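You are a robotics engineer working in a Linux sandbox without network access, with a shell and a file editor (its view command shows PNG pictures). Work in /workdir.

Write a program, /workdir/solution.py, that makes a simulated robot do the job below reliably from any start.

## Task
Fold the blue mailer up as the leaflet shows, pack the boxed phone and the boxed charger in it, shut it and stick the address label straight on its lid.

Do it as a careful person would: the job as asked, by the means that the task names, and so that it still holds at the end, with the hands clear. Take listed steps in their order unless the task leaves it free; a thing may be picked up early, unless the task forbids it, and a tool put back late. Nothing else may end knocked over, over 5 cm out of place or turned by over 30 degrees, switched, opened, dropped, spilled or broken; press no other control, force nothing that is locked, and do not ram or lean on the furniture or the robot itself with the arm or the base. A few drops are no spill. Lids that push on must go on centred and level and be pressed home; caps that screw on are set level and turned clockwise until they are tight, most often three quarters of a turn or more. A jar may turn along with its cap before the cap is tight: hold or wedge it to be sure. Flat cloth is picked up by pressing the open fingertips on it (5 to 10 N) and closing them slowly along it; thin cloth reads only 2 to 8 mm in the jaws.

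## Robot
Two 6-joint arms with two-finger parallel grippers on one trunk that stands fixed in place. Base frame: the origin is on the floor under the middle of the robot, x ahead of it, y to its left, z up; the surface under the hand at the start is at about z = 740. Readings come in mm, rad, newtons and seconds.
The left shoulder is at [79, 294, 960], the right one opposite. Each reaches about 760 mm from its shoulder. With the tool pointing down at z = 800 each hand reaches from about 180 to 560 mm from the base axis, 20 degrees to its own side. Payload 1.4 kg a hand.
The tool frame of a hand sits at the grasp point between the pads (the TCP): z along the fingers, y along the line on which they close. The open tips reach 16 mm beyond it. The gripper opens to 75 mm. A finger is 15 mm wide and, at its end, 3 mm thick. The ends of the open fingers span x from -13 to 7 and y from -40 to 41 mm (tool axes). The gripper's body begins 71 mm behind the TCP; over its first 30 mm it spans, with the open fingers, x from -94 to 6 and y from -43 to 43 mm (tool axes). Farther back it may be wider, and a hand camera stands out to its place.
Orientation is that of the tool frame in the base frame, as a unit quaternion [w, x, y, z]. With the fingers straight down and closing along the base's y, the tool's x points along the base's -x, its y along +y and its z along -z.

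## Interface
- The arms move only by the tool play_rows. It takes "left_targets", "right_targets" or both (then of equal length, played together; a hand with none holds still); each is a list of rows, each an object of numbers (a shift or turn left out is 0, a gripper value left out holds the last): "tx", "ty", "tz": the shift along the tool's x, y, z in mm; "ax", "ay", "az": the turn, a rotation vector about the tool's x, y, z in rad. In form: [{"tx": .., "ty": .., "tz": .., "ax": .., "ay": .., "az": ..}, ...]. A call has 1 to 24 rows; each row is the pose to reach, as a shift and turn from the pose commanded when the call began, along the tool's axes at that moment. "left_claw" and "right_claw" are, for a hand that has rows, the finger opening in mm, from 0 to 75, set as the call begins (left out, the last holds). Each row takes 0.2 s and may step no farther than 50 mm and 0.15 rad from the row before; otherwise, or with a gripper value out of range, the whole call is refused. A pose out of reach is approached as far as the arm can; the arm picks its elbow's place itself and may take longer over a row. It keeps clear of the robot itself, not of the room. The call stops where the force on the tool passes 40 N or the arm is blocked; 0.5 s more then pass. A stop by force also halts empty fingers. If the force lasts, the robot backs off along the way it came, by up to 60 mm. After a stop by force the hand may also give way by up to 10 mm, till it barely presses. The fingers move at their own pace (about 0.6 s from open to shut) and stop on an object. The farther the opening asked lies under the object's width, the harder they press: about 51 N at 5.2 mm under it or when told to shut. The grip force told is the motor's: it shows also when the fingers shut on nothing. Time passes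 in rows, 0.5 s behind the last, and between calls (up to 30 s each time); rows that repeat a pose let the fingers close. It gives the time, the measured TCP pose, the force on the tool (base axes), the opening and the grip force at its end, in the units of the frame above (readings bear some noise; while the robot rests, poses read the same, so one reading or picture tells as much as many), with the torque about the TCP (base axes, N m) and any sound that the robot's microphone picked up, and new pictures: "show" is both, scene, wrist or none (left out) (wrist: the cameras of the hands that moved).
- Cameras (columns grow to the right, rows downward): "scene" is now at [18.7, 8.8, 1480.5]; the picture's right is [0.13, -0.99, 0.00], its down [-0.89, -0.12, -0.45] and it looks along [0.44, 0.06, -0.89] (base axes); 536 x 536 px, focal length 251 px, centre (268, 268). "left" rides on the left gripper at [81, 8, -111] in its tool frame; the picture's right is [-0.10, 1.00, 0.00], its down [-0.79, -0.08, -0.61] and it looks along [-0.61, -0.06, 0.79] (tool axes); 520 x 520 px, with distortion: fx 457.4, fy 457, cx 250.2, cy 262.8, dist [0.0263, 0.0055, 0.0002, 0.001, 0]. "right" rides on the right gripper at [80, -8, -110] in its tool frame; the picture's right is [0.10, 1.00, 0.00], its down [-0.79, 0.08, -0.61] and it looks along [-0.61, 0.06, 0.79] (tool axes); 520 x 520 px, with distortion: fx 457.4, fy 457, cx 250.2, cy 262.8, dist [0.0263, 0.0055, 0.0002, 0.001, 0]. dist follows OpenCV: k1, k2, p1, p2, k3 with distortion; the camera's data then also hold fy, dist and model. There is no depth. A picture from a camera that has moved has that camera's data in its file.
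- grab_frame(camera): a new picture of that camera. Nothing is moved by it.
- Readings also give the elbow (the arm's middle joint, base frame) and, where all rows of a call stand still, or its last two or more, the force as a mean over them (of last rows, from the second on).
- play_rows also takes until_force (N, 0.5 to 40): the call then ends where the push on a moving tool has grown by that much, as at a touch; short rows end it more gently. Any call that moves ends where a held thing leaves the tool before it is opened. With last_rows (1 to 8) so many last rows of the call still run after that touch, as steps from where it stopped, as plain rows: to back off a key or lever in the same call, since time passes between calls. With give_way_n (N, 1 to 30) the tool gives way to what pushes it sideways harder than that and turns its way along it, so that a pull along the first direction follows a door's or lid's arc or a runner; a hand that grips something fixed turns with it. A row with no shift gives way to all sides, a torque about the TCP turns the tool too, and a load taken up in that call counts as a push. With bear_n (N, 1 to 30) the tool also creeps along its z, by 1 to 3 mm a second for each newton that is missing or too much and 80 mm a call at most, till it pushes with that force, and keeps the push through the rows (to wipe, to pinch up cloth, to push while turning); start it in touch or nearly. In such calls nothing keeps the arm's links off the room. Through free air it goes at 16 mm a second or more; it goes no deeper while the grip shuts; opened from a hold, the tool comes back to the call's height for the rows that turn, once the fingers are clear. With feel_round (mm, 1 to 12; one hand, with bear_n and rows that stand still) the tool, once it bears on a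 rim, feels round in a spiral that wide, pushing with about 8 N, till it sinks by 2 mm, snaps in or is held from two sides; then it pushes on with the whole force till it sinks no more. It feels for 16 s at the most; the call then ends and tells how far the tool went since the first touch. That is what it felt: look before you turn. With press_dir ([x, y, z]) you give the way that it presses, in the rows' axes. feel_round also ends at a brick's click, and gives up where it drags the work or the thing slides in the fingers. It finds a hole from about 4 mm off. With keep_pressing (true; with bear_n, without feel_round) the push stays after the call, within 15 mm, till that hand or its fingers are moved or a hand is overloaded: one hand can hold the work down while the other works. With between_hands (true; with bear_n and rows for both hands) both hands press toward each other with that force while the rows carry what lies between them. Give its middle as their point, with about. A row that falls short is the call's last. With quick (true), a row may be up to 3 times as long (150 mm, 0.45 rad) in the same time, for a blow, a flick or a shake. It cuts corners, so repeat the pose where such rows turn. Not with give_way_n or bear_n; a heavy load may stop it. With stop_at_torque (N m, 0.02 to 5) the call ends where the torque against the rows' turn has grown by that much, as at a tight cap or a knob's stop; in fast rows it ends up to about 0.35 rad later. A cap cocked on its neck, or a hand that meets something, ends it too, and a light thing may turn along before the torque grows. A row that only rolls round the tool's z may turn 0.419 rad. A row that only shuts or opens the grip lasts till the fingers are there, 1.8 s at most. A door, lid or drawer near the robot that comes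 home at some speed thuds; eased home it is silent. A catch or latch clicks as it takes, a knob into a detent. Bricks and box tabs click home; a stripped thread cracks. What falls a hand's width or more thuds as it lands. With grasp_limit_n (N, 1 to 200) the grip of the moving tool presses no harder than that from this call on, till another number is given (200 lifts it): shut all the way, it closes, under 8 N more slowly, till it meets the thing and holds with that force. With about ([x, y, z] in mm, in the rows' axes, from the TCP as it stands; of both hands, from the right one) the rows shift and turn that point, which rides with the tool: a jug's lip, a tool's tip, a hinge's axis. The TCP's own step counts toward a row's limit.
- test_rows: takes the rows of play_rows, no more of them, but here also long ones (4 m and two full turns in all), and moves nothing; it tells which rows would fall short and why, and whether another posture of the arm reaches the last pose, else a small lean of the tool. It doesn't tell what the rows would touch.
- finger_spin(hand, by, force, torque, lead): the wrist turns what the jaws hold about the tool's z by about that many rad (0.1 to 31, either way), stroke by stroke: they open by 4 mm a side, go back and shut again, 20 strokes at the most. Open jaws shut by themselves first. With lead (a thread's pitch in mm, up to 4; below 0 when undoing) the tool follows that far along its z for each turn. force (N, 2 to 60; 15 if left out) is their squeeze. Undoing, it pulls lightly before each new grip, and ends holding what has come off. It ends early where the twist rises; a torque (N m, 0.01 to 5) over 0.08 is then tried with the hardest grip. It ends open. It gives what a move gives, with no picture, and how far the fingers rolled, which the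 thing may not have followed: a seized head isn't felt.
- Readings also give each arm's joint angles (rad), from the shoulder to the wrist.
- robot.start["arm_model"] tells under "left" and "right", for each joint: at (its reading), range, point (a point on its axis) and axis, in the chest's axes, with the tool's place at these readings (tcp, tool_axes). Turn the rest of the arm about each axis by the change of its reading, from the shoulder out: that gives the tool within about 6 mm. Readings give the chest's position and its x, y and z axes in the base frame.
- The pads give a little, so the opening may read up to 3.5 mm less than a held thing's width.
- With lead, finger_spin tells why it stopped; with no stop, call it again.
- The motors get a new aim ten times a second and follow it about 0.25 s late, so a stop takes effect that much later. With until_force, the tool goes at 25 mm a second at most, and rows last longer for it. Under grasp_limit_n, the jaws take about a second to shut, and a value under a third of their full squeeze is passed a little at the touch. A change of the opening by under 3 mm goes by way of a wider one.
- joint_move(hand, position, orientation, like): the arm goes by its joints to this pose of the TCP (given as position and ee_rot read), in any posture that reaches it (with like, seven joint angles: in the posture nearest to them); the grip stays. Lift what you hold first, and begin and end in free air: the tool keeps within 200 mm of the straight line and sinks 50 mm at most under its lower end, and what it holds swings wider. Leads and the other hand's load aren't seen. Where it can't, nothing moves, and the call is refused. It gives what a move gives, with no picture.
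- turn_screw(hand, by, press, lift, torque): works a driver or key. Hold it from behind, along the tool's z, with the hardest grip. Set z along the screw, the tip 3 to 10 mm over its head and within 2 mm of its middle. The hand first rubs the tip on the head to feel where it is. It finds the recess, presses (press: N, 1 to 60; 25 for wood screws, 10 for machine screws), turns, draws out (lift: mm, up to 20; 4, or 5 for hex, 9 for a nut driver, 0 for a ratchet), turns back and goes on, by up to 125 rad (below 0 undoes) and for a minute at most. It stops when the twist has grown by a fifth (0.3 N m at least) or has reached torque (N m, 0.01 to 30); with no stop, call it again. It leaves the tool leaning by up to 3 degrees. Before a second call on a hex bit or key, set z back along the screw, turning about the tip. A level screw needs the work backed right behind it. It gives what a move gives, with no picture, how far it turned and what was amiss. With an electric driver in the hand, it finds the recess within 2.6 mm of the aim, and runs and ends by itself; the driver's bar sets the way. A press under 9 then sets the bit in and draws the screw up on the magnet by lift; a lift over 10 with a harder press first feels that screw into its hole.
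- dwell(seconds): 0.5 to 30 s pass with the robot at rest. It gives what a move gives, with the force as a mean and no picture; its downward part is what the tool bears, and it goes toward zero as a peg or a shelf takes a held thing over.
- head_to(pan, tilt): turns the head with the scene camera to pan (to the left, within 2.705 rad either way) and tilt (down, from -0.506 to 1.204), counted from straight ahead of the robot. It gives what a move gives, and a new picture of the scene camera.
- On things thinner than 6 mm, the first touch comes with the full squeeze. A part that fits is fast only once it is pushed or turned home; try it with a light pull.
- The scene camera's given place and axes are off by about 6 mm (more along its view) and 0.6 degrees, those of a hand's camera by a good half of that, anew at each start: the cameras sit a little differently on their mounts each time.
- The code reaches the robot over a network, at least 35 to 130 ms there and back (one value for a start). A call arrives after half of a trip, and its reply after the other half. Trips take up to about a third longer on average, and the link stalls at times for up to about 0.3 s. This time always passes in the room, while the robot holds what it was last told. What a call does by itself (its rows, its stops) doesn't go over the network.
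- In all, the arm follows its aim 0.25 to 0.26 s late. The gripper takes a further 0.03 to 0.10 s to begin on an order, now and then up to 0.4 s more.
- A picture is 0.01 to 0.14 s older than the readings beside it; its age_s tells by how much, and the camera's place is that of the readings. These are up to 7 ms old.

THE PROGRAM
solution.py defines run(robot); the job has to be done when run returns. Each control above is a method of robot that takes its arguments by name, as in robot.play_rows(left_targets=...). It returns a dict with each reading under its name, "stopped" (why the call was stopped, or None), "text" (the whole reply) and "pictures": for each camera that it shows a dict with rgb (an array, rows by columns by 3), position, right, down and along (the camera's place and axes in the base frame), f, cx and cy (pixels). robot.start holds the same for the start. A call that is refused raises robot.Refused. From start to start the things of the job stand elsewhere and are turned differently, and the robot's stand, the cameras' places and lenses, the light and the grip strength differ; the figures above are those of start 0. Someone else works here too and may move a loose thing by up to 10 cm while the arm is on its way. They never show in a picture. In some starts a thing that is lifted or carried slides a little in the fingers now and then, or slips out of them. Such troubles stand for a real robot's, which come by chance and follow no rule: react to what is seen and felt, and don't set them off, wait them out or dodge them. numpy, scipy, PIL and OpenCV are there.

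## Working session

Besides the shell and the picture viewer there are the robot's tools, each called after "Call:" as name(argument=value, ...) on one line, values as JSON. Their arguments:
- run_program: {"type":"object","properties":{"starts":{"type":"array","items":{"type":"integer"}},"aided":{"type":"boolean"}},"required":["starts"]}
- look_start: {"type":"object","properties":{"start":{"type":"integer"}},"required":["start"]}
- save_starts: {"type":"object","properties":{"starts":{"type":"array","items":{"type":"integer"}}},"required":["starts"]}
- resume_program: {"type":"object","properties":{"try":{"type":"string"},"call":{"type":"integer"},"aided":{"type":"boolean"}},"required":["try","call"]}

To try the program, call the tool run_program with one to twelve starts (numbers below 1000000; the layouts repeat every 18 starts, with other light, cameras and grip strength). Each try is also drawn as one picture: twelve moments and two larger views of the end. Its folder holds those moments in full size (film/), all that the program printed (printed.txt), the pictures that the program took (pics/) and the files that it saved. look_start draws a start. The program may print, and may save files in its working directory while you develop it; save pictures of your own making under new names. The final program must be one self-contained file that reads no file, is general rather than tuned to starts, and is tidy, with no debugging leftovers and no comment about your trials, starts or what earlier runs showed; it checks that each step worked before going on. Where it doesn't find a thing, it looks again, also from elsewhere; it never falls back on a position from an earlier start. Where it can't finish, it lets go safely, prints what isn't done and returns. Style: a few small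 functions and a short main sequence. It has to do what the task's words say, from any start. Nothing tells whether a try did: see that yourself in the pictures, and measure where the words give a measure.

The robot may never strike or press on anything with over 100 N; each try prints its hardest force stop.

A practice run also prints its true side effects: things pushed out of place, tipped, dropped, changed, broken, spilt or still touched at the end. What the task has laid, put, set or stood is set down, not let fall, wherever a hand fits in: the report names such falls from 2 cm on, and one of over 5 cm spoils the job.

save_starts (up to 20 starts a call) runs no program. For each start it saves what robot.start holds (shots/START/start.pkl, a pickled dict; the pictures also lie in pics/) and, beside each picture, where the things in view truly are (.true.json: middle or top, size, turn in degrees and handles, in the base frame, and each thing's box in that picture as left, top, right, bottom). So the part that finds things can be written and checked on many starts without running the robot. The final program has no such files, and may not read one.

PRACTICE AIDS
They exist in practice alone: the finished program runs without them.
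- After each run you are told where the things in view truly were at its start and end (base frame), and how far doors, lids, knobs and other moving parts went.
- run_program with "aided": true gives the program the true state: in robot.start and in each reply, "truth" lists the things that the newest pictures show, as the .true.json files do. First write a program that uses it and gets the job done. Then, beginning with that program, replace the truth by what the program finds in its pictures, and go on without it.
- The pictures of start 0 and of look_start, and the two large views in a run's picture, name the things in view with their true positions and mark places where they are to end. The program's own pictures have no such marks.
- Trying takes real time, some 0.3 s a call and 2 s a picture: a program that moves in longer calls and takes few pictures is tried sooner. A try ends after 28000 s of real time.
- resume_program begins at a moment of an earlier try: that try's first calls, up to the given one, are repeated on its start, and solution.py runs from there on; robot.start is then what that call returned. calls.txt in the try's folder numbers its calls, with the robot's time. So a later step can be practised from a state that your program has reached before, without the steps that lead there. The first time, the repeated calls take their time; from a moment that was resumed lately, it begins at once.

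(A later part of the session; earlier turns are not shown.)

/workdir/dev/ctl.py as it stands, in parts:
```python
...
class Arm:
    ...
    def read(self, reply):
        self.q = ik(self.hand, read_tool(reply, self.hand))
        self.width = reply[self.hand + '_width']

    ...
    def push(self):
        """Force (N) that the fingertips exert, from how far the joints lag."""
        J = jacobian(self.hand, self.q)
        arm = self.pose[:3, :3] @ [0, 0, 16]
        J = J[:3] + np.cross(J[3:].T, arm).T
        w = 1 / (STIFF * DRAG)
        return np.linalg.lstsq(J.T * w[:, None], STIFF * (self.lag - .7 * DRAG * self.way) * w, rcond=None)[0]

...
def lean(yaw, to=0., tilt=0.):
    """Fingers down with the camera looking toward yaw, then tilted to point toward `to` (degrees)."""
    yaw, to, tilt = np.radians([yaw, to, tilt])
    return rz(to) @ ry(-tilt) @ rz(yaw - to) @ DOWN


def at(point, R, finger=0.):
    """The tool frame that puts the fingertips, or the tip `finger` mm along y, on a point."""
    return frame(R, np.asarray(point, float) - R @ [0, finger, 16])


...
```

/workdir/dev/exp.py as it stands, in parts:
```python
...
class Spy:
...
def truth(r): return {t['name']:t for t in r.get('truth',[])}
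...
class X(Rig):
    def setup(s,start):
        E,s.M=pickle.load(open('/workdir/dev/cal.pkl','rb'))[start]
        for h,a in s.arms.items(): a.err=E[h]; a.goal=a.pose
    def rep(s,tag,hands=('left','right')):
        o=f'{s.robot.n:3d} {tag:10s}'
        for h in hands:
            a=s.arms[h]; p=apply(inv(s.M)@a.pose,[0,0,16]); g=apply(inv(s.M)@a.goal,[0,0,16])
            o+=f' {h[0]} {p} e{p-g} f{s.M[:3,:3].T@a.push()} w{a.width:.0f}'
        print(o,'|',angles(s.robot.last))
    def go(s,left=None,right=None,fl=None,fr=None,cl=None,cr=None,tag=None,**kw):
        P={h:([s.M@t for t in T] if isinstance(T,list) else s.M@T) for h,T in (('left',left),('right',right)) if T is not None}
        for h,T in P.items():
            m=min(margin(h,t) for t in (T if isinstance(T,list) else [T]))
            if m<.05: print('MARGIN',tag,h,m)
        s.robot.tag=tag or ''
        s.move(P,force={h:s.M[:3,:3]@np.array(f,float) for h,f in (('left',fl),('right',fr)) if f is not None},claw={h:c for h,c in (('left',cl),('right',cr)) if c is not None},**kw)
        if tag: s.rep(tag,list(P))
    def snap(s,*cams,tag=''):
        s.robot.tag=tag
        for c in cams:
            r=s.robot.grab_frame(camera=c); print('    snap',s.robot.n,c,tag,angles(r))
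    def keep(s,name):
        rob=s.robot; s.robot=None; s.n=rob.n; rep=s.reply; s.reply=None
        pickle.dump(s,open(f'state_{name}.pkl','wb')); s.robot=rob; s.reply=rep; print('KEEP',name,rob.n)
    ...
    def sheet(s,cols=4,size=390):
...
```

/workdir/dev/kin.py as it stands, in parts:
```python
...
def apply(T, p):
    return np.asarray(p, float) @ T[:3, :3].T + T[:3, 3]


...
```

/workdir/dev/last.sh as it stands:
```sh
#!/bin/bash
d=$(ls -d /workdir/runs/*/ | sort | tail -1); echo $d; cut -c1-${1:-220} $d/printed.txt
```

Call:
run_program(starts=[0], aided=true)

```text
start 0: the program ran to its end; ended at 178 s after 63 calls; force stops 0; side effects: pc mailer is still touched; picture: runs/009_start0/film.png
truly, at the start (base frame, mm): blue mailer middle [376.0, 36.0, 741.0], turned -86.0 degrees; boxed phone middle [547.0, -158.0, 749.0], turned 46.0 degrees; blue mailer inside top [380.0, 37.0, 743.0], turned -86.0 degrees; boxed charger middle [366.0, -279.0, 750.0], turned 77.0 degrees; address label middle [414.0, 384.0, 815.0], turned -90.0 degrees; blue mailer left wall top middle [363.0, 196.0, 741.0], turned to -0.0 degrees (shut 90.0, open 0.0); blue mailer left outer wall middle [366.0, 161.0, 741.0], turned to -0.0 degrees (shut 90.0, open 0.0); blue mailer left inner wall middle [360.0, 229.0, 741.0], turned to -0.0 degrees (shut 90.0, open 0.0); blue mailer left front ear middle [286.0, 142.0, 741.0], turned to -0.0 degrees (shut 90.0, open 0.0); blue mailer left back ear middle [448.0, 155.0, 741.0], turned to 0.0 degrees (shut 90.0, open 0.0); blue mailer front wall middle [293.0, 30.0, 741.0], turned to 0.0 degrees (shut 90.0, open 0.0); blue mailer right front ear middle [303.0, -82.0, 741.0], turned to -0.0 degrees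 (shut 90.0, open 0.0); blue mailer back wall middle [459.0, 43.0, 741.0], turned to -0.0 degrees (shut 90.0, open 0.0); blue mailer left lid wing middle [531.0, 154.0, 741.0], turned to 0.0 degrees (shut 90.0, open 0.0); label feeder middle [457.0, 384.0, 777.0], turned -90.0 degrees; blue mailer right inner wall middle [391.0, -157.0, 741.0], turned to -0.0 degrees (shut 90.0, open 0.0)
truly, at the end (base frame, mm): blue mailer middle [376.0, 35.0, 741.0], turned -85.0 degrees; boxed phone middle [547.0, -158.0, 749.0], turned 46.0 degrees; boxed charger middle [366.0, -279.0, 750.0], turned 77.0 degrees; address label middle [414.0, 384.0, 815.0], turned -90.0 degrees; blue mailer left outer wall middle [366.0, 160.0, 742.0], turned to 0.1 degrees (shut 90.0, open 0.0); blue mailer left back ear middle [448.0, 154.0, 742.0], turned to 0.1 degrees (shut 90.0, open 0.0); blue mailer left wall top middle [363.0, 195.0, 742.0], turned to -0.0 degrees (shut 90.0, open 0.0); blue mailer front wall middle [294.0, 29.0, 742.0], turned to 0.7 degrees (shut 90.0, open 0.0); blue mailer right front ear middle [304.0, -84.0, 742.0], turned to -0.0 degrees (shut 90.0, open 0.0); blue mailer back wall middle [459.0, 42.0, 741.0], turned to 0.0 degrees (shut 90.0, open 0.0); blue mailer left front ear middle [286.0, 141.0, 742.0], turned to 0.0 degrees (shut 90.0, open 0.0); blue mailer left inner wall middle [360.0, 229.0, 742.0], turned to -0.0 degrees (shut 90.0, open 0.0); blue mailer left lid wing middle [531.0, 154.0, 741.0], turned to 0.0 degrees (shut 90.0, open 0.0); blue mailer lid middle [540.0, 49.0, 742.0], turned to -0.0 degrees (shut 90.0, open 0.0); blue mailer right outer wall middle [386.0, -89.0, 742.0], turned to -0.0 degrees (shut 90.0, open 0.0); blue mailer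 right back ear middle [467.0, -70.0, 742.0], turned to -0.0 degrees (shut 90.0, open 0.0)
truly, parts that move: blue mailer left wall top turns from 90 (shut) to 0 (open) degrees: -0 at the start, -0 to -0 on the way, -0 at the end; blue mailer left outer wall turns from 90 (shut) to 0 (open) degrees: -0 at the start, -0 to 0.1 on the way, 0.1 at the end; blue mailer left inner wall turns from 90 (shut) to 0 (open) degrees: -0 at the start, -0 to -0 on the way, -0 at the end; blue mailer left front ear turns from 90 (shut) to 0 (open) degrees: -0 at the start, -0 to -0 on the way, 0 at the end; blue mailer left back ear turns from 90 (shut) to 0 (open) degrees: 0 at the start, 0 to 0.1 on the way, 0.1 at the end; blue mailer front wall turns from 90 (shut) to 0 (open) degrees: 0 at the start, 0 to 4.1 on the way, 0.7 at the end; blue mailer right front ear turns from 90 (shut) to 0 (open) degrees: -0 at the start, -0 to -0 on the way, -0 at the end; blue mailer back wall turns from 90 (shut) to 0 (open) degrees: -0 at the start, -0 to -0 on the way, 0 at the end
    r [-83.2 -49.9  43.5] e[-1.1  0.1 -1. ] f[ 0.1 -0.1  0.6] w0 | M[376, 36, 741] 5 t0 F=1
 31  back50    r [-96.5 -50.8  43.6] e[-1.2 -0.8 -0.9] f[ 0.1 -0.1  0.8] w0 | M[376, 36, 741] 5 t0 F=1
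 32 off        r [-128.8  -50.3   44.8] e[-2.2 -0.3  0.8] f[0.2 0.1 0. ] w0 | M[376, 36, 741] 5 t0 F=1
 33 5s         | M[376, 36, 741] 5 t0 F=1
 35 to130      r [-25.  -50.8  33.8] e[ 1.4 -0.8 -1.3] f[-0.4  0.1  1.8] w0 | M[376, 36, 741] 5 t0 F=1
 36  back115   r [-35.3 -50.3  39.7] e[ 1.6 -0.3 -1.2] f[-0.  -0.1  0.4] w0 | M[376, 36, 741] 5 t0 F=1
 37  back100   r [-49.3 -49.5  42.8] e[-1.   0.5 -1.3] f[ 0.3 -0.2  0.3] w0 | M[376, 36, 741] 5 t0 F=1
 38  back85    r [-63.7 -50.1  43.8] e[-1.8 -0.1 -0.7] f[ 0.3 -0.2  0.5] w0 | M[376, 36, 741] 5 t0 F=1
 39  back70    r [-79.2 -49.8  44.2] e[-2.   0.2 -0.3] f[ 0.3 -0.2  0.4] w0 | M[376, 36, 741] 5 t0 F=1
 40 off        r [-128.9  -50.6   43.2] e[-2.3 -0.6 -0.8] f[ 0.1 -0.3  1.5] w0 | M[376, 36, 741] 5 t0 F=1
 41 5s         | M[376, 36, 741] 5 t0 F=1
 44 to150      r [-16.3 -51.1  20.3] e[-0.9 -1.1 -3.3] f[-0.5 -0.2  2.8] w0 | M[376, 36, 741] 5 t0 F=1
 45  back135   r [-24.  -49.8  31.9] e[-0.7  0.2 -0.6] f[ 0.2 -0.2 -0.2] w0 | M[376, 36, 741] 5 t0 F=1
 46  back120   r [-36.4 -50.7  37.8] e[-3.1 -0.7 -1.5] f[ 0.2 -0.3  1.1] w0 | M[376, 36, 741] 5 t0 F=1
 47  back105   r [-46.8 -50.   42.2] e[-2.4 -0.  -1.2] f[ 0.  -0.3  1.3] w0 | M[376, 36, 741] 5 t0 F=1
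 48  back90    r [-58.6 -50.1  43.7] e[-2.  -0.1 -0.8] f[ 0.1 -0.3  1.1] w0 | M[376, 36, 741] 5 t0 F=1
 49 off        r [-127.4  -49.9   43.9] e[-0.8  0.1 -0.1] f[ 0.  -0.2  0.8] w0 | M[376, 36, 741] 5 t0 F=1
 50 5s         | M[376, 36, 741] 5 t0 F=1
 53 to170      r [ -8.6 -50.8   6.6] e[-0.  -0.8 -2.6] f[-0.2  0.2  0.8] w0 | M[376, 36, 741] 5 t0 F=1
 54  back155   r [-15.8 -50.8  18.8] e[-2.7 -0.8 -1.3] f[-0.1 -0.5  1.8] w0 | M[376, 36, 741] 5 t0 F=1
 55  back140   r [-22.4 -50.2  28.5] e[-2.  -0.2 -1.2] f[-0.  -0.5  1.3] w0 | M[376, 36, 741] 5 t0 F=1
 56  back125   r [-32.5 -48.3  36.6] e[-2.7  1.7 -0.7] f[ 0.1 -0.5  1. ] w0 | M[376, 36, 741] 5 t0 F=1
 57  back110   r [-40.9 -48.   41.7] e[-0.2  2.  -0.6] f[ 0.1 -0.2  0.2] w0 | M[376, 36, 741] 5 t0 F=1
 58 off        r [-128.8  -50.3   43.5] e[-2.2 -0.3 -0.5] f[-0.1 -0.4  1.7] w0 | M[376, 36, 741] 5 t0 F=1
 59 5s         | M[376, 36, 741] 5 t0 F=1
 60 35s        | M[376, 36, 741] 5 t0 F=1
 61 65s        | M[376, 35, 741] 5 t0 F=1
    snap 62 scene  M[376, 35, 741] 5 t0 F=1
    snap 63 left  M[376, 35, 741] 5 t0 F=1
```

```bash
cd /workdir; dev/last.sh | sed 's/M\[376, 36, 74.\] 4 t0//'
```

```text
/workdir/runs/009_start0/
  1 pre        l [32.3 71.8 99.1] e[ 2.3  1.8 -0.9] f[ 0.1 -0.8 -0.4] w0 r [-125.4  -61.6  144.8] e[-1.4 -1.6 -5.2] f[-0.2  0.3  1.9] w0 |  
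  4 hold       l [29.  72.1  6.1] e[-1.   2.1  3.1] f[  0.5  -1.9 -14.4] w0 |  
  7 down       r [-122.7  -51.5    3.1] e[-0.1 -1.5  3.1] f[ 0.5  0.9 -5.2] w0 |  
  8 in         r [-120.6  -52.     3.1] e[-6.  -2.   3.1] f[ 3.9  1.  -5.3] w0 |  
  9 a8         r [-113.2  -49.3    9.8] e[2.8 0.7 1. ] f[2.7 0.1 0.8] w0 | M[376, 36, 741] 5 t0 F=4
 10 a16        r [-97.5 -44.9  22.7] e[16.7  5.1  5.3] f[ 1.1 -0.1  0.1] w0 | M[376, 36, 741] 5 t0 F=1
 11 a30        r [-91.1 -43.5  35.3] e[17.1  6.5  3.8] f[ 0.  -0.5  1.5] w0 | M[376, 36, 741] 5 t0 F=1
 12 a45        r [-84.6 -48.1  44. ] e[13.6  1.9 -0.6] f[-0.4 -0.3  2.6] w0 | M[376, 36, 741] 5 t0 F=1
 13 a60        r [-79.1 -49.5  43.5] e[ 7.6  0.5 -1. ] f[-0.8 -0.3  2.6] w0 | M[376, 36, 741] 5 t0 F=1
 14 a75        r [-64.  -49.8  44.6] e[8.2 0.2 0.1] f[-0.6 -0.1  1.7] w0 | M[376, 36, 741] 5 t0 F=1
 15 a90        r [-48.2 -50.5  44. ] e[ 8.4 -0.5 -0.5] f[-0.5 -0.1  1.6] w0 | M[376, 36, 741] 5 t0 F=1
    snap 16 scene  M[376, 36, 741] 5 t0 F=1
    snap 17 left  M[376, 36, 741] 5 t0 F=1
KEEP f90 17
 19 to90       r [-56.6 -51.   43.7] e[ 0.  -1.  -0.8] f[-0.4  0.2  1. ] w0 | M[376, 36, 741] 5 t0 F=1
 20  back75    r [-74.2 -49.5  43. ] e[-1.9  0.5 -1.5] f[ 0.  -0.3  1.4] w0 | M[376, 36, 741] 5 t0 F=1
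 21  back60    r [-89.4 -50.5  44.4] e[-2.7 -0.5 -0.1] f[ 0.3 -0.3  0.8] w0 | M[376, 36, 741] 5 t0 F=1
 22  back45    r [-101.2  -50.1   44.5] e[-2.7 -0.1 -0. ] f[ 0.3 -0.3  0.8] w0 | M[376, 36, 741] 5 t0 F=1
 23  back30    r [-101.2  -50.2   44.5] e[-2.8 -0.2 -0. ] f[ 0.3 -0.3  0.8] w0 | M[376, 36, 741] 5 t0 F=1
 24 off        r [-129.   -49.3   43.3] e[-2.4  0.7 -0.7] f[ 0.1 -0.4  1.4] w0 | M[376, 36, 741] 5 t0 F=1
 25 5s         | M[376, 36, 741] 5 t0 F=1
 27 to110      r [-40.4 -49.5  41.5] e[ 0.2  0.5 -0.8] f[-0.3  0.2  0.9] w0 | M[376, 36, 741] 5 t0 F=1
 28  back95    r [-51.7 -49.8  44.1] e[ 0.5  0.2 -0.4] f[ 0.2 -0.2 -0.2] w0 | M[376, 36, 741] 5 t0 F=1
 29  back80    r [-68.7 -50.1  43.7] e[-1.6 -0.1 -0.8] f[ 0.1 -0.1  0.6] w0 | M[376, 36, 741] 5 t0 F=1
 30  back65    r [-83.2 -49.9  43.5] e[-1.1  0.1 -1. ] f[ 0.1 -0.1  0.6] w0 | M[376, 36, 741] 5 t0 F=1
 31  back50    r [-96.5 -50.8  43.6] e[-1.2 -0.8 -0.9] f[ 0.1 -0.1  0.8] w0 | M[376, 36, 741] 5 t0 F=1
 32 off        r [-128.8  -50.3   44.8] e[-2.2 -0.3  0.8] f[0.2 0.1 0. ] w0 | M[376, 36, 741] 5 t0 F=1
 33 5s         | M[376, 36, 741] 5 t0 F=1
 35 to130      r [-25.  -50.8  33.8] e[ 1.4 -0.8 -1.3] f[-0.4  0.1  1.8] w0 | M[376, 36, 741] 5 t0 F=1
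 36  back115   r [-35.3 -50.3  39.7] e[ 1.6 -0.3 -1.2] f[-0.  -0.1  0.4] w0 | M[376, 36, 741] 5 t0 F=1
 37  back100   r [-49.3 -49.5  42.8] e[-1.   0.5 -1.3] f[ 0.3 -0.2  0.3] w0 | M[376, 36, 741] 5 t0 F=1
 38  back85    r [-63.7 -50.1  43.8] e[-1.8 -0.1 -0.7] f[ 0.3 -0.2  0.5] w0 | M[376, 36, 741] 5 t0 F=1
 39  back70    r [-79.2 -49.8  44.2] e[-2.   0.2 -0.3] f[ 0.3 -0.2  0.4] w0 | M[376, 36, 741] 5 t0 F=1
 40 off        r [-128.9  -50.6   43.2] e[-2.3 -0.6 -0.8] f[ 0.1 -0.3  1.5] w0 | M[376, 36, 741] 5 t0 F=1
 41 5s         | M[376, 36, 741] 5 t0 F=1
 44 to150      r [-16.3 -51.1  20.3] e[-0.9 -1.1 -3.3] f[-0.5 -0.2  2.8] w0 | M[376, 36, 741] 5 t0 F=1
 45  back135   r [-24.  -49.8  31.9] e[-0.7  0.2 -0.6] f[ 0.2 -0.2 -0.2] w0 | M[376, 36, 741] 5 t0 F=1
 46  back120   r [-36.4 -50.7  37.8] e[-3.1 -0.7 -1.5] f[ 0.2 -0.3  1.1] w0 | M[376, 36, 741] 5 t0 F=1
 47  back105   r [-46.8 -50.   42.2] e[-2.4 -0.  -1.2] f[ 0.  -0.3  1.3] w0 | M[376, 36, 741] 5 t0 F=1
 48  back90    r [-58.6 -50.1  43.7] e[-2.  -0.1 -0.8] f[ 0.1 -0.3  1.1] w0 | M[376, 36, 741] 5 t0 F=1
 49 off        r [-127.4  -49.9   43.9] e[-0.8  0.1 -0.1] f[ 0.  -0.2  0.8] w0 | M[376, 36, 741] 5 t0 F=1
 50 5s         | M[376, 36, 741] 5 t0 F=1
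 53 to170      r [ -8.6 -50.8   6.6] e[-0.  -0.8 -2.6] f[-0.2  0.2  0.8] w0 | M[376, 36, 741] 5 t0 F=1
 54  back155   r [-15.8 -50.8  18.8] e[-2.7 -0.8 -1.3] f[-0.1 -0.5  1.8] w0 | M[376, 36, 741] 5 t0 F=1
 55  back140   r [-22.4 -50.2  28.5] e[-2.  -0.2 -1.2] f[-0.  -0.5  1.3] w0 | M[376, 36, 741] 5 t0 F=1
 56  back125   r [-32.5 -48.3  36.6] e[-2.7  1.7 -0.7] f[ 0.1 -0.5  1. ] w0 | M[376, 36, 741] 5 t0 F=1
 57  back110   r [-40.9 -48.   41.7] e[-0.2  2.  -0.6] f[ 0.1 -0.2  0.2] w0 | M[376, 36, 741] 5 t0 F=1
 58 off        r [-128.8  -50.3   43.5] e[-2.2 -0.3 -0.5] f[-0.1 -0.4  1.7] w0 | M[376, 36, 741] 5 t0 F=1
 59 5s         | M[376, 36, 741] 5 t0 F=1
 60 35s        | M[376, 36, 741] 5 t0 F=1
 61 65s        | M[376, 35, 741] 5 t0 F=1
    snap 62 scene  M[376, 35, 741] 5 t0 F=1
    snap 63 left  M[376, 35, 741] 5 t0 F=1
```

```bash
cd /workdir; cat >> dev/exp.py <<'EOF'

import sys
sys.stdout=open('log.txt','w',buffering=1)
def tip(x,h): return apply(inv(x.M)@x.arms[h].pose,[0,0,16])
def frc(x,h): return x.M[:3,:3].T@x.arms[h].push()
def one(x,h,T,f=None,c=None,**kw): x.go(**{h:T,'f'+h[0]:f,'c'+h[0]:c},**kw)
def catch(x,h,edge,inward,R,N=4):
    """tip on the table, against the edge; returns the tip's place"""
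    edge,inward=np.array(edge,float),np.array(inward,float); Z=np.array([0,0,1.])
    one(x,h,at(edge-10*inward+10*Z,R),step=15,settle=1)
    one(x,h,at(edge-9*inward+1*Z,R),[0,0,-1.5],step=3,tag='down')
    z0=tip(x,h)[2]
    one(x,h,at(edge-2*inward+z0*Z,R),2*inward,step=3,tag='in')
    one(x,h,at(edge-2*inward+z0*Z,R),N*inward-1.*Z,step=3,tag='in')
    return tip(x,h)
EOF
sed -i 's/printed.txt/log.txt/' dev/last.sh; sed -i 's/$/; tail -4 $d\/printed.txt | cut -c1-200/;1s/;.*//' dev/last.sh
cat > solution.py <<'EOF'
import sys; sys.path.insert(0,'/workdir/dev')
from exp import *
def run(robot):
    x=X(Spy(robot)); x.setup('start0')
    H=lean(-90,-100,35)
    x.go(left=at([30,70,100],H),right=at([-124,-60,150],lean(90)),cl=0,cr=0)
    x.go(left=at([30,70,12],H),step=15,settle=1)
    x.go(left=at([30,70,3],H),fl=[0,0,-12],step=4,tag='hold',show='scene')
    R=lean(90,90,5)
    P=lambda a,z: at([-51.6-a,-60,z],R)
    p=catch(x,'right',[-114.6,-60,0],[1,0,0],R); z0=p[2]
    def arc(phi):
        a=np.radians(phi)
        if phi<=45: return P(63*np.cos(a)+2,63*np.sin(a)+z0)
        if phi<=90: return P(63*np.cos(a)+3+(phi-45)/45*2,44.5)
        return P(44.5*np.cos(a)+4.5*np.sin(a),44.5*np.sin(a)-1.5*np.cos(a))
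    for phi in (8,16,30,45):
        a=np.radians(phi)
        x.go(right=arc(phi),fr=[4*np.cos(a)+np.sin(a),0,np.cos(a)-4*np.sin(a)],step=3,tag=f'a{phi}')
    for phi in (60,75,90): x.go(right=arc(phi),fr=[1,0,0],step=4,tag=f'a{phi}')
    x.snap('scene','left')
    x.keep('f90')
    if truth(x.robot.last).get('blue mailer front wall',{'now':50})['now']<30: return
    for top in (90,110,130,150,170):
        x.go(right=[arc(p) for p in range(80,top+1,10)],step=5,tag=f'to{top}',settle=1)
        for p in range(top-15,top-45,-15): x.go(right=arc(max(p,46)),step=5,tag=f' back{p}')
        x.go(right=[arc(max(46,top-60)),P(75,44)],step=8,tag='off')
        x.robot.dwell(seconds=5); x.rep('5s',[])
    x.robot.dwell(seconds=30); x.rep('35s',[])
    x.robot.dwell(seconds=30); x.rep('65s',[])
    x.snap('scene','left')
    x.sheet()
EOF
cat dev/last.sh
```

```text
#!/bin/bash
d=$(ls -d /workdir/runs/*/ | sort | tail -1); echo $d; cut -c1-${1:-220} $d/log.txt; tail -4 $d/printed.txt | cut -c1-200
```

Call:
run_program(starts=[0], aided=true)

```text
start 0: the program ran to its end; ended at 25 s after 18 calls; force stops 0; side effects: pc mailer is still touched; picture: runs/010_start0/film.png
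truly, at the start (base frame, mm): blue mailer middle [376.0, 36.0, 741.0], turned -86.0 degrees; boxed phone middle [547.0, -158.0, 749.0], turned 46.0 degrees; blue mailer inside top [380.0, 37.0, 743.0], turned -86.0 degrees; boxed charger middle [366.0, -279.0, 750.0], turned 77.0 degrees; address label middle [414.0, 384.0, 815.0], turned -90.0 degrees; blue mailer left wall top middle [363.0, 196.0, 741.0], turned to -0.0 degrees (shut 90.0, open 0.0); blue mailer left outer wall middle [366.0, 161.0, 741.0], turned to -0.0 degrees (shut 90.0, open 0.0); blue mailer left inner wall middle [360.0, 229.0, 741.0], turned to -0.0 degrees (shut 90.0, open 0.0); blue mailer left front ear middle [286.0, 142.0, 741.0], turned to -0.0 degrees (shut 90.0, open 0.0); blue mailer left back ear middle [448.0, 155.0, 741.0], turned to 0.0 degrees (shut 90.0, open 0.0); blue mailer front wall middle [293.0, 30.0, 741.0], turned to 0.0 degrees (shut 90.0, open 0.0); blue mailer right front ear middle [303.0, -82.0, 741.0], turned to -0.0 degrees (shut 90.0, open 0.0); blue mailer back wall middle [459.0, 43.0, 741.0], turned to -0.0 degrees (shut 90.0, open 0.0); blue mailer left lid wing middle [531.0, 154.0, 741.0], turned to 0.0 degrees (shut 90.0, open 0.0); label feeder middle [457.0, 384.0, 777.0], turned -90.0 degrees; blue mailer right inner wall middle [391.0, -157.0, 741.0], turned to -0.0 degrees (shut 90.0, open 0.0)
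truly, at the end (base frame, mm): blue mailer middle [379.0, 35.0, 741.0], turned -84.0 degrees; boxed phone middle [547.0, -158.0, 749.0], turned 46.0 degrees; blue mailer inside top [382.0, 36.0, 743.0], turned -84.0 degrees; boxed charger middle [366.0, -279.0, 750.0], turned 77.0 degrees; address label middle [414.0, 384.0, 815.0], turned -90.0 degrees; blue mailer left outer wall middle [365.0, 159.0, 741.0], turned to 0.0 degrees (shut 90.0, open 0.0); blue mailer left back ear middle [448.0, 156.0, 742.0], turned to 0.0 degrees (shut 90.0, open 0.0); blue mailer right front ear middle [309.0, -85.0, 742.0], turned to -0.0 degrees (shut 90.0, open 0.0); blue mailer front wall middle [296.0, 26.0, 742.0], turned to 1.3 degrees (shut 90.0, open 0.0); blue mailer left wall top middle [361.0, 194.0, 742.0], turned to -0.0 degrees (shut 90.0, open 0.0); blue mailer back wall middle [461.0, 44.0, 741.0], turned to 0.0 degrees (shut 90.0, open 0.0); blue mailer right outer wall middle [392.0, -89.0, 742.0], turned to 0.1 degrees (shut 90.0, open 0.0); blue mailer left front ear middle [285.0, 138.0, 742.0], turned to 0.0 degrees (shut 90.0, open 0.0); blue mailer left inner wall middle [358.0, 228.0, 742.0], turned to -0.0 degrees (shut 90.0, open 0.0); blue mailer right wall top middle [396.0, -124.0, 742.0], turned to -0.0 degrees (shut 90.0, open 0.0); blue mailer left lid wing middle [531.0, 157.0, 742.0], turned to 0.0 degrees (shut 90.0, open 0.0)
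truly, parts that move: blue mailer left wall top turns from 90 (shut) to 0 (open) degrees: -0 at the start, -0 to -0 on the way, -0 at the end; blue mailer left outer wall turns from 90 (shut) to 0 (open) degrees: -0 at the start, -0 to -0 on the way, 0 at the end; blue mailer left inner wall turns from 90 (shut) to 0 (open) degrees: -0 at the start, -0 to -0 on the way, -0 at the end; blue mailer left front ear turns from 90 (shut) to 0 (open) degrees: -0 at the start, -0 to -0 on the way, 0 at the end; blue mailer left back ear turns from 90 (shut) to 0 (open) degrees: 0 at the start, 0 to 0 on the way, 0 at the end; blue mailer front wall turns from 90 (shut) to 0 (open) degrees: 0 at the start, 0 to 1.3 on the way, 1.3 at the end; blue mailer right front ear turns from 90 (shut) to 0 (open) degrees: -0 at the start, -0 to -0 on the way, -0 at the end; blue mailer back wall turns from 90 (shut) to 0 (open) degrees: -0 at the start, -0 to -0 on the way, 0 at the end
```

```bash
cd /workdir; dev/last.sh | sed 's/M\[376, 3., 74.\] . t0//'
```

```text
/workdir/runs/010_start0/
  4 hold       l [28.5 71.7  6.1] e[-1.5  1.7  3.1] f[  0.3  -1.5 -13.9] w0 |  
  7 down       r [-122.6  -59.1    1.9] e[1.  0.9 0.9] f[ 0.2 -0.  -4.2] w0 |  
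  8 in         r [-114.7  -58.9    2.7] e[1.9 1.1 0.7] f[ 1.4  0.  -0.5] w0 |  
  9 in         r [-114.2  -59.1    2.7] e[2.4 0.9 0.8] f[ 3.4  0.1 -1.7] w0 |  
 10 a8         r [-92.  -51.5  17.9] e[24.   8.5  6.4] f[ 0.8 -0.1  0.7] w0 | M[378, 35, 741] 6 t0 F=1
 11 a16        r [-87.7 -50.9  25.4] e[26.5  9.1  5.4] f[-0.  -0.5  2.9] w0 | M[378, 35, 741] 6 t0 F=1
 12 a30        r [-83.  -51.7  35.7] e[25.1  8.3  1.5] f[-0.4 -0.3  2.5] w0 | M[379, 35, 741] 6 t0 F=1
 13 a45        r [-75.  -54.3  48.1] e[23.2  5.7  0.8] f[-0.4  0.   1.4] w0 | M[379, 35, 741] 6 t0 F=1
 14 a60        r [-79.8 -59.7  44.1] e[ 6.9  0.3 -0.4] f[-0.2  0.1  0.8] w0 | M[379, 35, 741] 6 t0 F=1
 15 a75        r [-64.9 -60.5  43.6] e[ 7.3 -0.5 -0.9] f[-0.3  0.3  1. ] w0 | M[379, 35, 741] 6 t0 F=1
 16 a90        r [-49.3 -60.8  45. ] e[ 7.3 -0.8  0.5] f[-0.2  0.4 -0.2] w0 | M[379, 35, 741] 6 t0 F=1
    snap 17 scene  M[379, 35, 741] 6 t0 F=1
    snap 18 left  M[379, 35, 741] 6 t0 F=1
KEEP f90 18
```

```bash
cd /workdir; python3 - <<'EOF'
s=open('dev/exp.py').read()
s=s.replace("""one(x,h,at(edge-2*inward+z0*Z,R),2*inward,step=3,tag='in')
    one(x,h,at(edge-2*inward+z0*Z,R),N*inward-1.*Z,step=3,tag='in')""","""one(x,h,at(edge-2*inward+z0*Z,R),2*inward-1*Z,step=3,tag='in')
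    one(x,h,at(edge-2*inward+z0*Z,R),N*inward-2.*Z,step=3,tag='in')""")
open('dev/exp.py','w').write(s)
s=open('solution.py').read()
s=s.replace("H=lean(-90,-100,35)","H=lean(0,-90,0)").replace("[30,70,","[30,50,").replace("cl=0,cr=0","cl=75,cr=0").replace("lean(90,90,5)","lean(90,0,10)").replace("-60","-75")
open('solution.py','w').write(s)
EOF
```

```text
(no output)
```

Call:
run_program(starts=[0], aided=true)

```text
start 0: the program ran to its end; ended at 25 s after 18 calls; force stops 0; side effects: pc mailer is still touched; picture: runs/011_start0/film.png
truly, at the start (base frame, mm): blue mailer middle [376.0, 36.0, 741.0], turned -86.0 degrees; boxed phone middle [547.0, -158.0, 749.0], turned 46.0 degrees; blue mailer inside top [380.0, 37.0, 743.0], turned -86.0 degrees; boxed charger middle [366.0, -279.0, 750.0], turned 77.0 degrees; address label middle [414.0, 384.0, 815.0], turned -90.0 degrees; blue mailer left wall top middle [363.0, 196.0, 741.0], turned to -0.0 degrees (shut 90.0, open 0.0); blue mailer left outer wall middle [366.0, 161.0, 741.0], turned to -0.0 degrees (shut 90.0, open 0.0); blue mailer left inner wall middle [360.0, 229.0, 741.0], turned to -0.0 degrees (shut 90.0, open 0.0); blue mailer left front ear middle [286.0, 142.0, 741.0], turned to -0.0 degrees (shut 90.0, open 0.0); blue mailer left back ear middle [448.0, 155.0, 741.0], turned to 0.0 degrees (shut 90.0, open 0.0); blue mailer front wall middle [293.0, 30.0, 741.0], turned to 0.0 degrees (shut 90.0, open 0.0); blue mailer right front ear middle [303.0, -82.0, 741.0], turned to -0.0 degrees (shut 90.0, open 0.0); blue mailer back wall middle [459.0, 43.0, 741.0], turned to -0.0 degrees (shut 90.0, open 0.0); blue mailer left lid wing middle [531.0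, 154.0, 741.0], turned to 0.0 degrees (shut 90.0, open 0.0); label feeder middle [457.0, 384.0, 777.0], turned -90.0 degrees; blue mailer right inner wall middle [391.0, -157.0, 741.0], turned to -0.0 degrees (shut 90.0, open 0.0)
truly, at the end (base frame, mm): blue mailer middle [376.0, 36.0, 741.0], turned -85.0 degrees; boxed phone middle [547.0, -158.0, 749.0], turned 46.0 degrees; blue mailer inside top [380.0, 36.0, 743.0], turned -85.0 degrees; boxed charger middle [366.0, -279.0, 750.0], turned 77.0 degrees; blue mailer right front ear middle [304.0, -83.0, 742.0], turned to 0.0 degrees (shut 90.0, open 0.0); blue mailer back wall middle [459.0, 43.0, 741.0], turned to 0.0 degrees (shut 90.0, open 0.0); blue mailer left outer wall middle [366.0, 161.0, 741.0], turned to 0.0 degrees (shut 90.0, open 0.0); blue mailer left back ear middle [448.0, 155.0, 742.0], turned to 0.0 degrees (shut 90.0, open 0.0); blue mailer right outer wall middle [386.0, -89.0, 742.0], turned to 0.0 degrees (shut 90.0, open 0.0); blue mailer front wall middle [294.0, 29.0, 742.0], turned to 1.2 degrees (shut 90.0, open 0.0); blue mailer left wall top middle [363.0, 195.0, 742.0], turned to -0.0 degrees (shut 90.0, open 0.0); blue mailer right wall top middle [389.0, -123.0, 742.0], turned to -0.0 degrees (shut 90.0, open 0.0); blue mailer left front ear middle [285.0, 141.0, 742.0], turned to 0.0 degrees (shut 90.0, open 0.0); blue mailer right inner wall middle [392.0, -157.0, 742.0], turned to -0.0 degrees (shut 90.0, open 0.0); blue mailer lid middle [540.0, 50.0, 742.0], turned to -0.0 degrees (shut 90.0, open 0.0); blue mailer left lid wing middle [531.0, 154.0, 742.0], turned to 0.0 degrees (shut 90.0, open 0.0)
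truly, parts that move: blue mailer left wall top turns from 90 (shut) to 0 (open) degrees: -0 at the start, -0 to -0 on the way, -0 at the end; blue mailer left outer wall turns from 90 (shut) to 0 (open) degrees: -0 at the start, -0 to -0 on the way, 0 at the end; blue mailer left inner wall turns from 90 (shut) to 0 (open) degrees: -0 at the start, -0 to -0 on the way, -0 at the end; blue mailer left front ear turns from 90 (shut) to 0 (open) degrees: -0 at the start, -0 to -0 on the way, 0 at the end; blue mailer left back ear turns from 90 (shut) to 0 (open) degrees: 0 at the start, 0 to 0 on the way, 0 at the end; blue mailer front wall turns from 90 (shut) to 0 (open) degrees: 0 at the start, 0 to 1.2 on the way, 1.2 at the end; blue mailer right front ear turns from 90 (shut) to 0 (open) degrees: -0 at the start, -0 to -0 on the way, 0 at the end; blue mailer back wall turns from 90 (shut) to 0 (open) degrees: -0 at the start, -0 to -0 on the way, 0 at the end
```

```bash
cd /workdir; dev/last.sh | sed 's/M\[376, 3., 74.\] . t0//'
```

```text
/workdir/runs/011_start0/
  4 hold       l [31.4 50.2  3.1] e[1.4 0.2 0.1] f[ -0.3  -0.3 -13.2] w75 |  
  7 down       r [-127.5  -78.6    1.9] e[-3.9 -3.6  0.9] f[ 1.  -0.  -4.8] w0 |  
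  8 in         r [-115.3  -75.5    2.3] e[ 1.3 -0.5  0.4] f[ 2.   0.1 -3.7] w0 |  
  9 in         r [-114.8  -75.5    2.3] e[ 1.8 -0.5  0.4] f[ 4.1  0.1 -5.1] w0 |  
 10 a8         r [-95.3 -68.7  18.1] e[20.7  6.3  7. ] f[0.4 0.2 2.2] w0 |  F=1
 11 a16        r [-91.3 -65.7  26.7] e[22.9  9.3  7.1] f[-0.5 -0.3  2.5] w0 |  F=1
 12 a30        r [-86.7 -66.9  37.3] e[21.4  8.1  3.5] f[-0.4 -0.1  1.1] w0 |  F=1
 13 a45        r [-78.3 -70.2  49.1] e[19.9  4.8  2.2] f[-0.8  0.3  1.3] w0 |  F=1
 14 a60        r [-80.5 -74.2  44.2] e[ 6.3  0.8 -0.3] f[-0.2  0.2 -1.1] w0 |  F=1
 15 a75        r [-65.4 -74.3  43.8] e[ 6.9  0.7 -0.7] f[-0.4  0.2 -0.7] w0 |  F=1
 16 a90        r [-50.2 -74.2  45.2] e[6.4 0.8 0.7] f[-0.1  0.2 -1.6] w0 |  F=1
    snap 17 scene   F=1
    snap 18 left   F=1
KEEP f90 18
```

```bash
cd /workdir; cat > solution.py <<'EOF'
import sys; sys.path.insert(0,'/workdir/dev')
from exp import *
def run(robot):
    x=X(Spy(robot)); x.setup('start0')
    H=lean(0,-90,0)
    x.go(left=at([0,50,100],H),right=at([-124,-75,150],lean(90)),cl=75,cr=0)
    x.go(left=at([0,50,12],H),step=15,settle=1)
    x.go(left=at([0,50,3],H),fl=[0,0,-18],step=4,tag='hold',show='scene')
    for R,N in ((lean(90),4),(lean(90),8),(lean(90,0,25),4),(lean(90,0,25),8)):
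        P=lambda a,z: at([-51.6-a,-80,z],R)
        print('N',N)
        x.go(right=P(75,30))
        p=catch(x,'right',[-114.6,-80,0],[1,0,0],R,N); z0=p[2]
        for fz in (0,1.5,3,4.5,6):
            x.go(right=P(-51.6-p[0],z0),fr=[N,0,fz],tag=f'fz{fz}')
            if tip(x,'right')[0]>-105: break
        x.go(right=[P(75,15),P(75,30)],step=8)
EOF
```

```text
(no output)
```

Call:
run_program(starts=[0], aided=true)

```text
start 0: the program ran to its end; ended at 53 s after 48 calls; force stops 0; side effects: pc mailer is still touched; picture: runs/012_start0/film.png
truly, at the start (base frame, mm): blue mailer middle [376.0, 36.0, 741.0], turned -86.0 degrees; boxed phone middle [547.0, -158.0, 749.0], turned 46.0 degrees; blue mailer inside top [380.0, 37.0, 743.0], turned -86.0 degrees; boxed charger middle [366.0, -279.0, 750.0], turned 77.0 degrees; address label middle [414.0, 384.0, 815.0], turned -90.0 degrees; blue mailer left wall top middle [363.0, 196.0, 741.0], turned to -0.0 degrees (shut 90.0, open 0.0); blue mailer left outer wall middle [366.0, 161.0, 741.0], turned to -0.0 degrees (shut 90.0, open 0.0); blue mailer left inner wall middle [360.0, 229.0, 741.0], turned to -0.0 degrees (shut 90.0, open 0.0); blue mailer left front ear middle [286.0, 142.0, 741.0], turned to -0.0 degrees (shut 90.0, open 0.0); blue mailer left back ear middle [448.0, 155.0, 741.0], turned to 0.0 degrees (shut 90.0, open 0.0); blue mailer front wall middle [293.0, 30.0, 741.0], turned to 0.0 degrees (shut 90.0, open 0.0); blue mailer right front ear middle [303.0, -82.0, 741.0], turned to -0.0 degrees (shut 90.0, open 0.0); blue mailer back wall middle [459.0, 43.0, 741.0], turned to -0.0 degrees (shut 90.0, open 0.0); blue mailer left lid wing middle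 [531.0, 154.0, 741.0], turned to 0.0 degrees (shut 90.0, open 0.0); label feeder middle [457.0, 384.0, 777.0], turned -90.0 degrees; blue mailer right inner wall middle [391.0, -157.0, 741.0], turned to -0.0 degrees (shut 90.0, open 0.0)
truly, at the end (base frame, mm): blue mailer middle [383.0, 38.0, 741.0], turned -82.0 degrees; boxed phone middle [547.0, -158.0, 749.0], turned 46.0 degrees; blue mailer inside top [387.0, 38.0, 743.0], turned -82.0 degrees; address label middle [414.0, 384.0, 815.0], turned -90.0 degrees; blue mailer left outer wall middle [365.0, 161.0, 742.0], turned to 0.0 degrees (shut 90.0, open 0.0); blue mailer right front ear middle [319.0, -85.0, 742.0], turned to 0.0 degrees (shut 90.0, open 0.0); blue mailer front wall middle [301.0, 26.0, 742.0], turned to 0.7 degrees (shut 90.0, open 0.0); blue mailer back wall middle [465.0, 50.0, 741.0], turned to 0.0 degrees (shut 90.0, open 0.0); blue mailer left front ear middle [286.0, 137.0, 742.0], turned to 0.0 degrees (shut 90.0, open 0.0); blue mailer left back ear middle [448.0, 161.0, 741.0], turned to 0.0 degrees (shut 90.0, open 0.0); blue mailer left wall top middle [360.0, 196.0, 742.0], turned to -0.0 degrees (shut 90.0, open 0.0); blue mailer left inner wall middle [355.0, 230.0, 742.0], turned to -0.0 degrees (shut 90.0, open 0.0); blue mailer right outer wall middle [401.0, -86.0, 742.0], turned to 0.0 degrees (shut 90.0, open 0.0); blue mailer lid middle [546.0, 62.0, 742.0], turned to -0.0 degrees (shut 90.0, open 0.0); blue mailer right wall top middle [406.0, -120.0, 742.0], turned to -0.0 degrees (shut 90.0, open 0.0); blue mailer left lid wing middle [531.0, 166.0, 742.0], turned to 0.0 degrees (shut 90.0, open 0.0)
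truly, parts that move: blue mailer left wall top turns from 90 (shut) to 0 (open) degrees: -0 at the start, -0 to -0 on the way, -0 at the end; blue mailer left outer wall turns from 90 (shut) to 0 (open) degrees: -0 at the start, -0 to -0 on the way, 0 at the end; blue mailer left inner wall turns from 90 (shut) to 0 (open) degrees: -0 at the start, -0 to -0 on the way, -0 at the end; blue mailer left front ear turns from 90 (shut) to 0 (open) degrees: -0 at the start, -0 to -0 on the way, 0 at the end; blue mailer left back ear turns from 90 (shut) to 0 (open) degrees: 0 at the start, 0 to 0 on the way, 0 at the end; blue mailer front wall turns from 90 (shut) to 0 (open) degrees: 0 at the start, 0 to 2.1 on the way, 0.7 at the end; blue mailer right front ear turns from 90 (shut) to 0 (open) degrees: -0 at the start, -0 to -0 on the way, 0 at the end; blue mailer back wall turns from 90 (shut) to 0 (open) degrees: -0 at the start, -0 to -0 on the way, 0 at the end
```

```bash
cd /workdir; dev/last.sh | sed 's/M\[376, 3., 74.\] . t0//'
```

```text
/workdir/runs/012_start0/
  4 hold       l [ 0.  50.1  2.2] e[ 0.   0.1 -0.8] f[ -0.1  -0.1 -18.3] w75 |  
N 4
  8 down       r [-122.8  -77.6    1.6] e[0.8 2.4 0.6] f[-0.1 -0.4 -2.9] w0 |  
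  9 in         r [-115.3  -77.7    2. ] e[1.3 2.3 0.4] f[ 1.7 -0.3 -1.7] w0 |  
 10 in         r [-114.4  -77.4    2.1] e[2.2 2.6 0.5] f[ 3.6 -0.2 -3.1] w0 |  
 11 fz0        r [-113.7  -77.8    3.4] e[0.7 2.2 1.2] f[ 4.1 -0.4 -1.2] w0 |  F=1
 12 fz1.5      r [-113.7  -77.8    3.4] e[0.7 2.2 1.2] f[ 4.  -0.4  0.3] w0 |  F=1
 13 fz3        r [-113.6  -77.8    3.5] e[0.8 2.2 1.3] f[ 4.1 -0.4  1.7] w0 |  F=1
 14 fz4.5      r [-113.2  -78.     4.4] e[1.2 2.  2.2] f[ 4.1 -0.3  2.3] w0 |  F=2
 15 fz6        r [-113.1  -78.1    4.6] e[1.3 1.9 2.4] f[ 4.1 -0.3  3.8] w0 |  F=2
N 8
 20 down       r [-124.2  -78.6    1.6] e[-0.6  1.4  0.6] f[ 0.2 -0.4 -2.8] w0 |  F=1
 21 in         r [-114.3  -78.1    1.7] e[2.3 1.9 0.1] f[ 1.4 -0.2 -1.2] w0 |  F=1
 22 in         r [-110.8  -78.9    1.6] e[5.8 1.1 0. ] f[ 7.1  0.  -2. ] w0 | M[377, 37, 741] 5 t0 F=1
 23 fz0        r [-108.2  -80.2    1.8] e[ 2.6 -0.2  0.1] f[ 7.6  0.1 -0.8] w0 | M[379, 37, 741] 6 t0 F=1
 24 fz1.5      r [-106.5  -80.8    2.2] e[ 4.3 -0.8  0.6] f[7.5 0.2 1.1] w0 | M[380, 37, 741] 7 t0 F=1
 25 fz3        r [-106.3  -81.     2.7] e[ 4.5 -1.   1.1] f[7.5 0.2 1.8] w0 | M[380, 37, 741] 7 t0 F=2
 26 fz4.5      r [-105.5  -81.5    2.8] e[ 5.3 -1.5  1.2] f[7.3 0.4 3.4] w0 | M[380, 37, 741] 7 t0 F=2
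 27 fz6        r [-104.9  -81.8    3.3] e[ 5.9 -1.8  1.7] f[7.2 0.4 4.6] w0 | M[381, 37, 741] 7 t0 F=2
N 4
 32 down       r [-125.4  -85.9    1.9] e[-1.8 -5.9  0.9] f[ 0.4  0.4 -1.3] w0 | M[381, 37, 741] 7 t0 F=1
 33 in         r [-111.3  -79.     2.4] e[5.3 1.  0.4] f[0.6 0.4 1. ] w0 | M[381, 37, 741] 7 t0 F=1
 34 in         r [-107.4  -77.     3.1] e[9.2 3.  1.2] f[1.8 0.3 0.1] w0 | M[381, 37, 741] 7 t0 F=1
 35 fz0        r [-106.1  -78.9    2.7] e[ 1.3  1.1 -0.5] f[ 4.5 -0.5 -3.1] w0 | M[381, 37, 741] 7 t0 F=1
 36 fz1.5      r [-106.   -78.9    2.9] e[ 1.4  1.1 -0.2] f[ 4.4 -0.3 -0.7] w0 | M[381, 37, 741] 7 t0 F=1
 37 fz3        r [-105.9  -78.8    3.1] e[ 1.6  1.2 -0. ] f[ 4.5 -0.3  0.7] w0 | M[381, 37, 741] 7 t0 F=1
 38 fz4.5      r [-105.8  -79.4    3.6] e[1.7 0.6 0.5] f[ 4.4 -0.1  2.5] w0 | M[381, 37, 741] 7 t0 F=1
 39 fz6        r [-105.5  -79.5    3.8] e[1.9 0.5 0.7] f[ 4.7 -0.1  3.1] w0 | M[381, 37, 741] 7 t0 F=1
N 8
 44 down       r [-123.1  -78.1    1.8] e[0.5 1.9 0.8] f[ 1.  -0.1 -2.9] w0 | M[381, 37, 741] 7 t0 F=1
 45 in         r [-112.6  -77.8    2.4] e[4.  2.2 0.6] f[ 1.2 -0.2 -1.3] w0 | M[381, 37, 741] 7 t0 F=1
 46 in         r [-105.9  -76.3    3.3] e[10.7  3.7  1.5] f[ 4.9 -0.1 -0.2] w0 | M[381, 37, 741] 7 t0 F=1
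 47 fz0        r [-102.1  -81.8    4.3] e[ 3.8 -1.8  0.9] f[ 7.2 -0.3 -2.7] w0 | M[383, 38, 741] 8 t0 F=1
```

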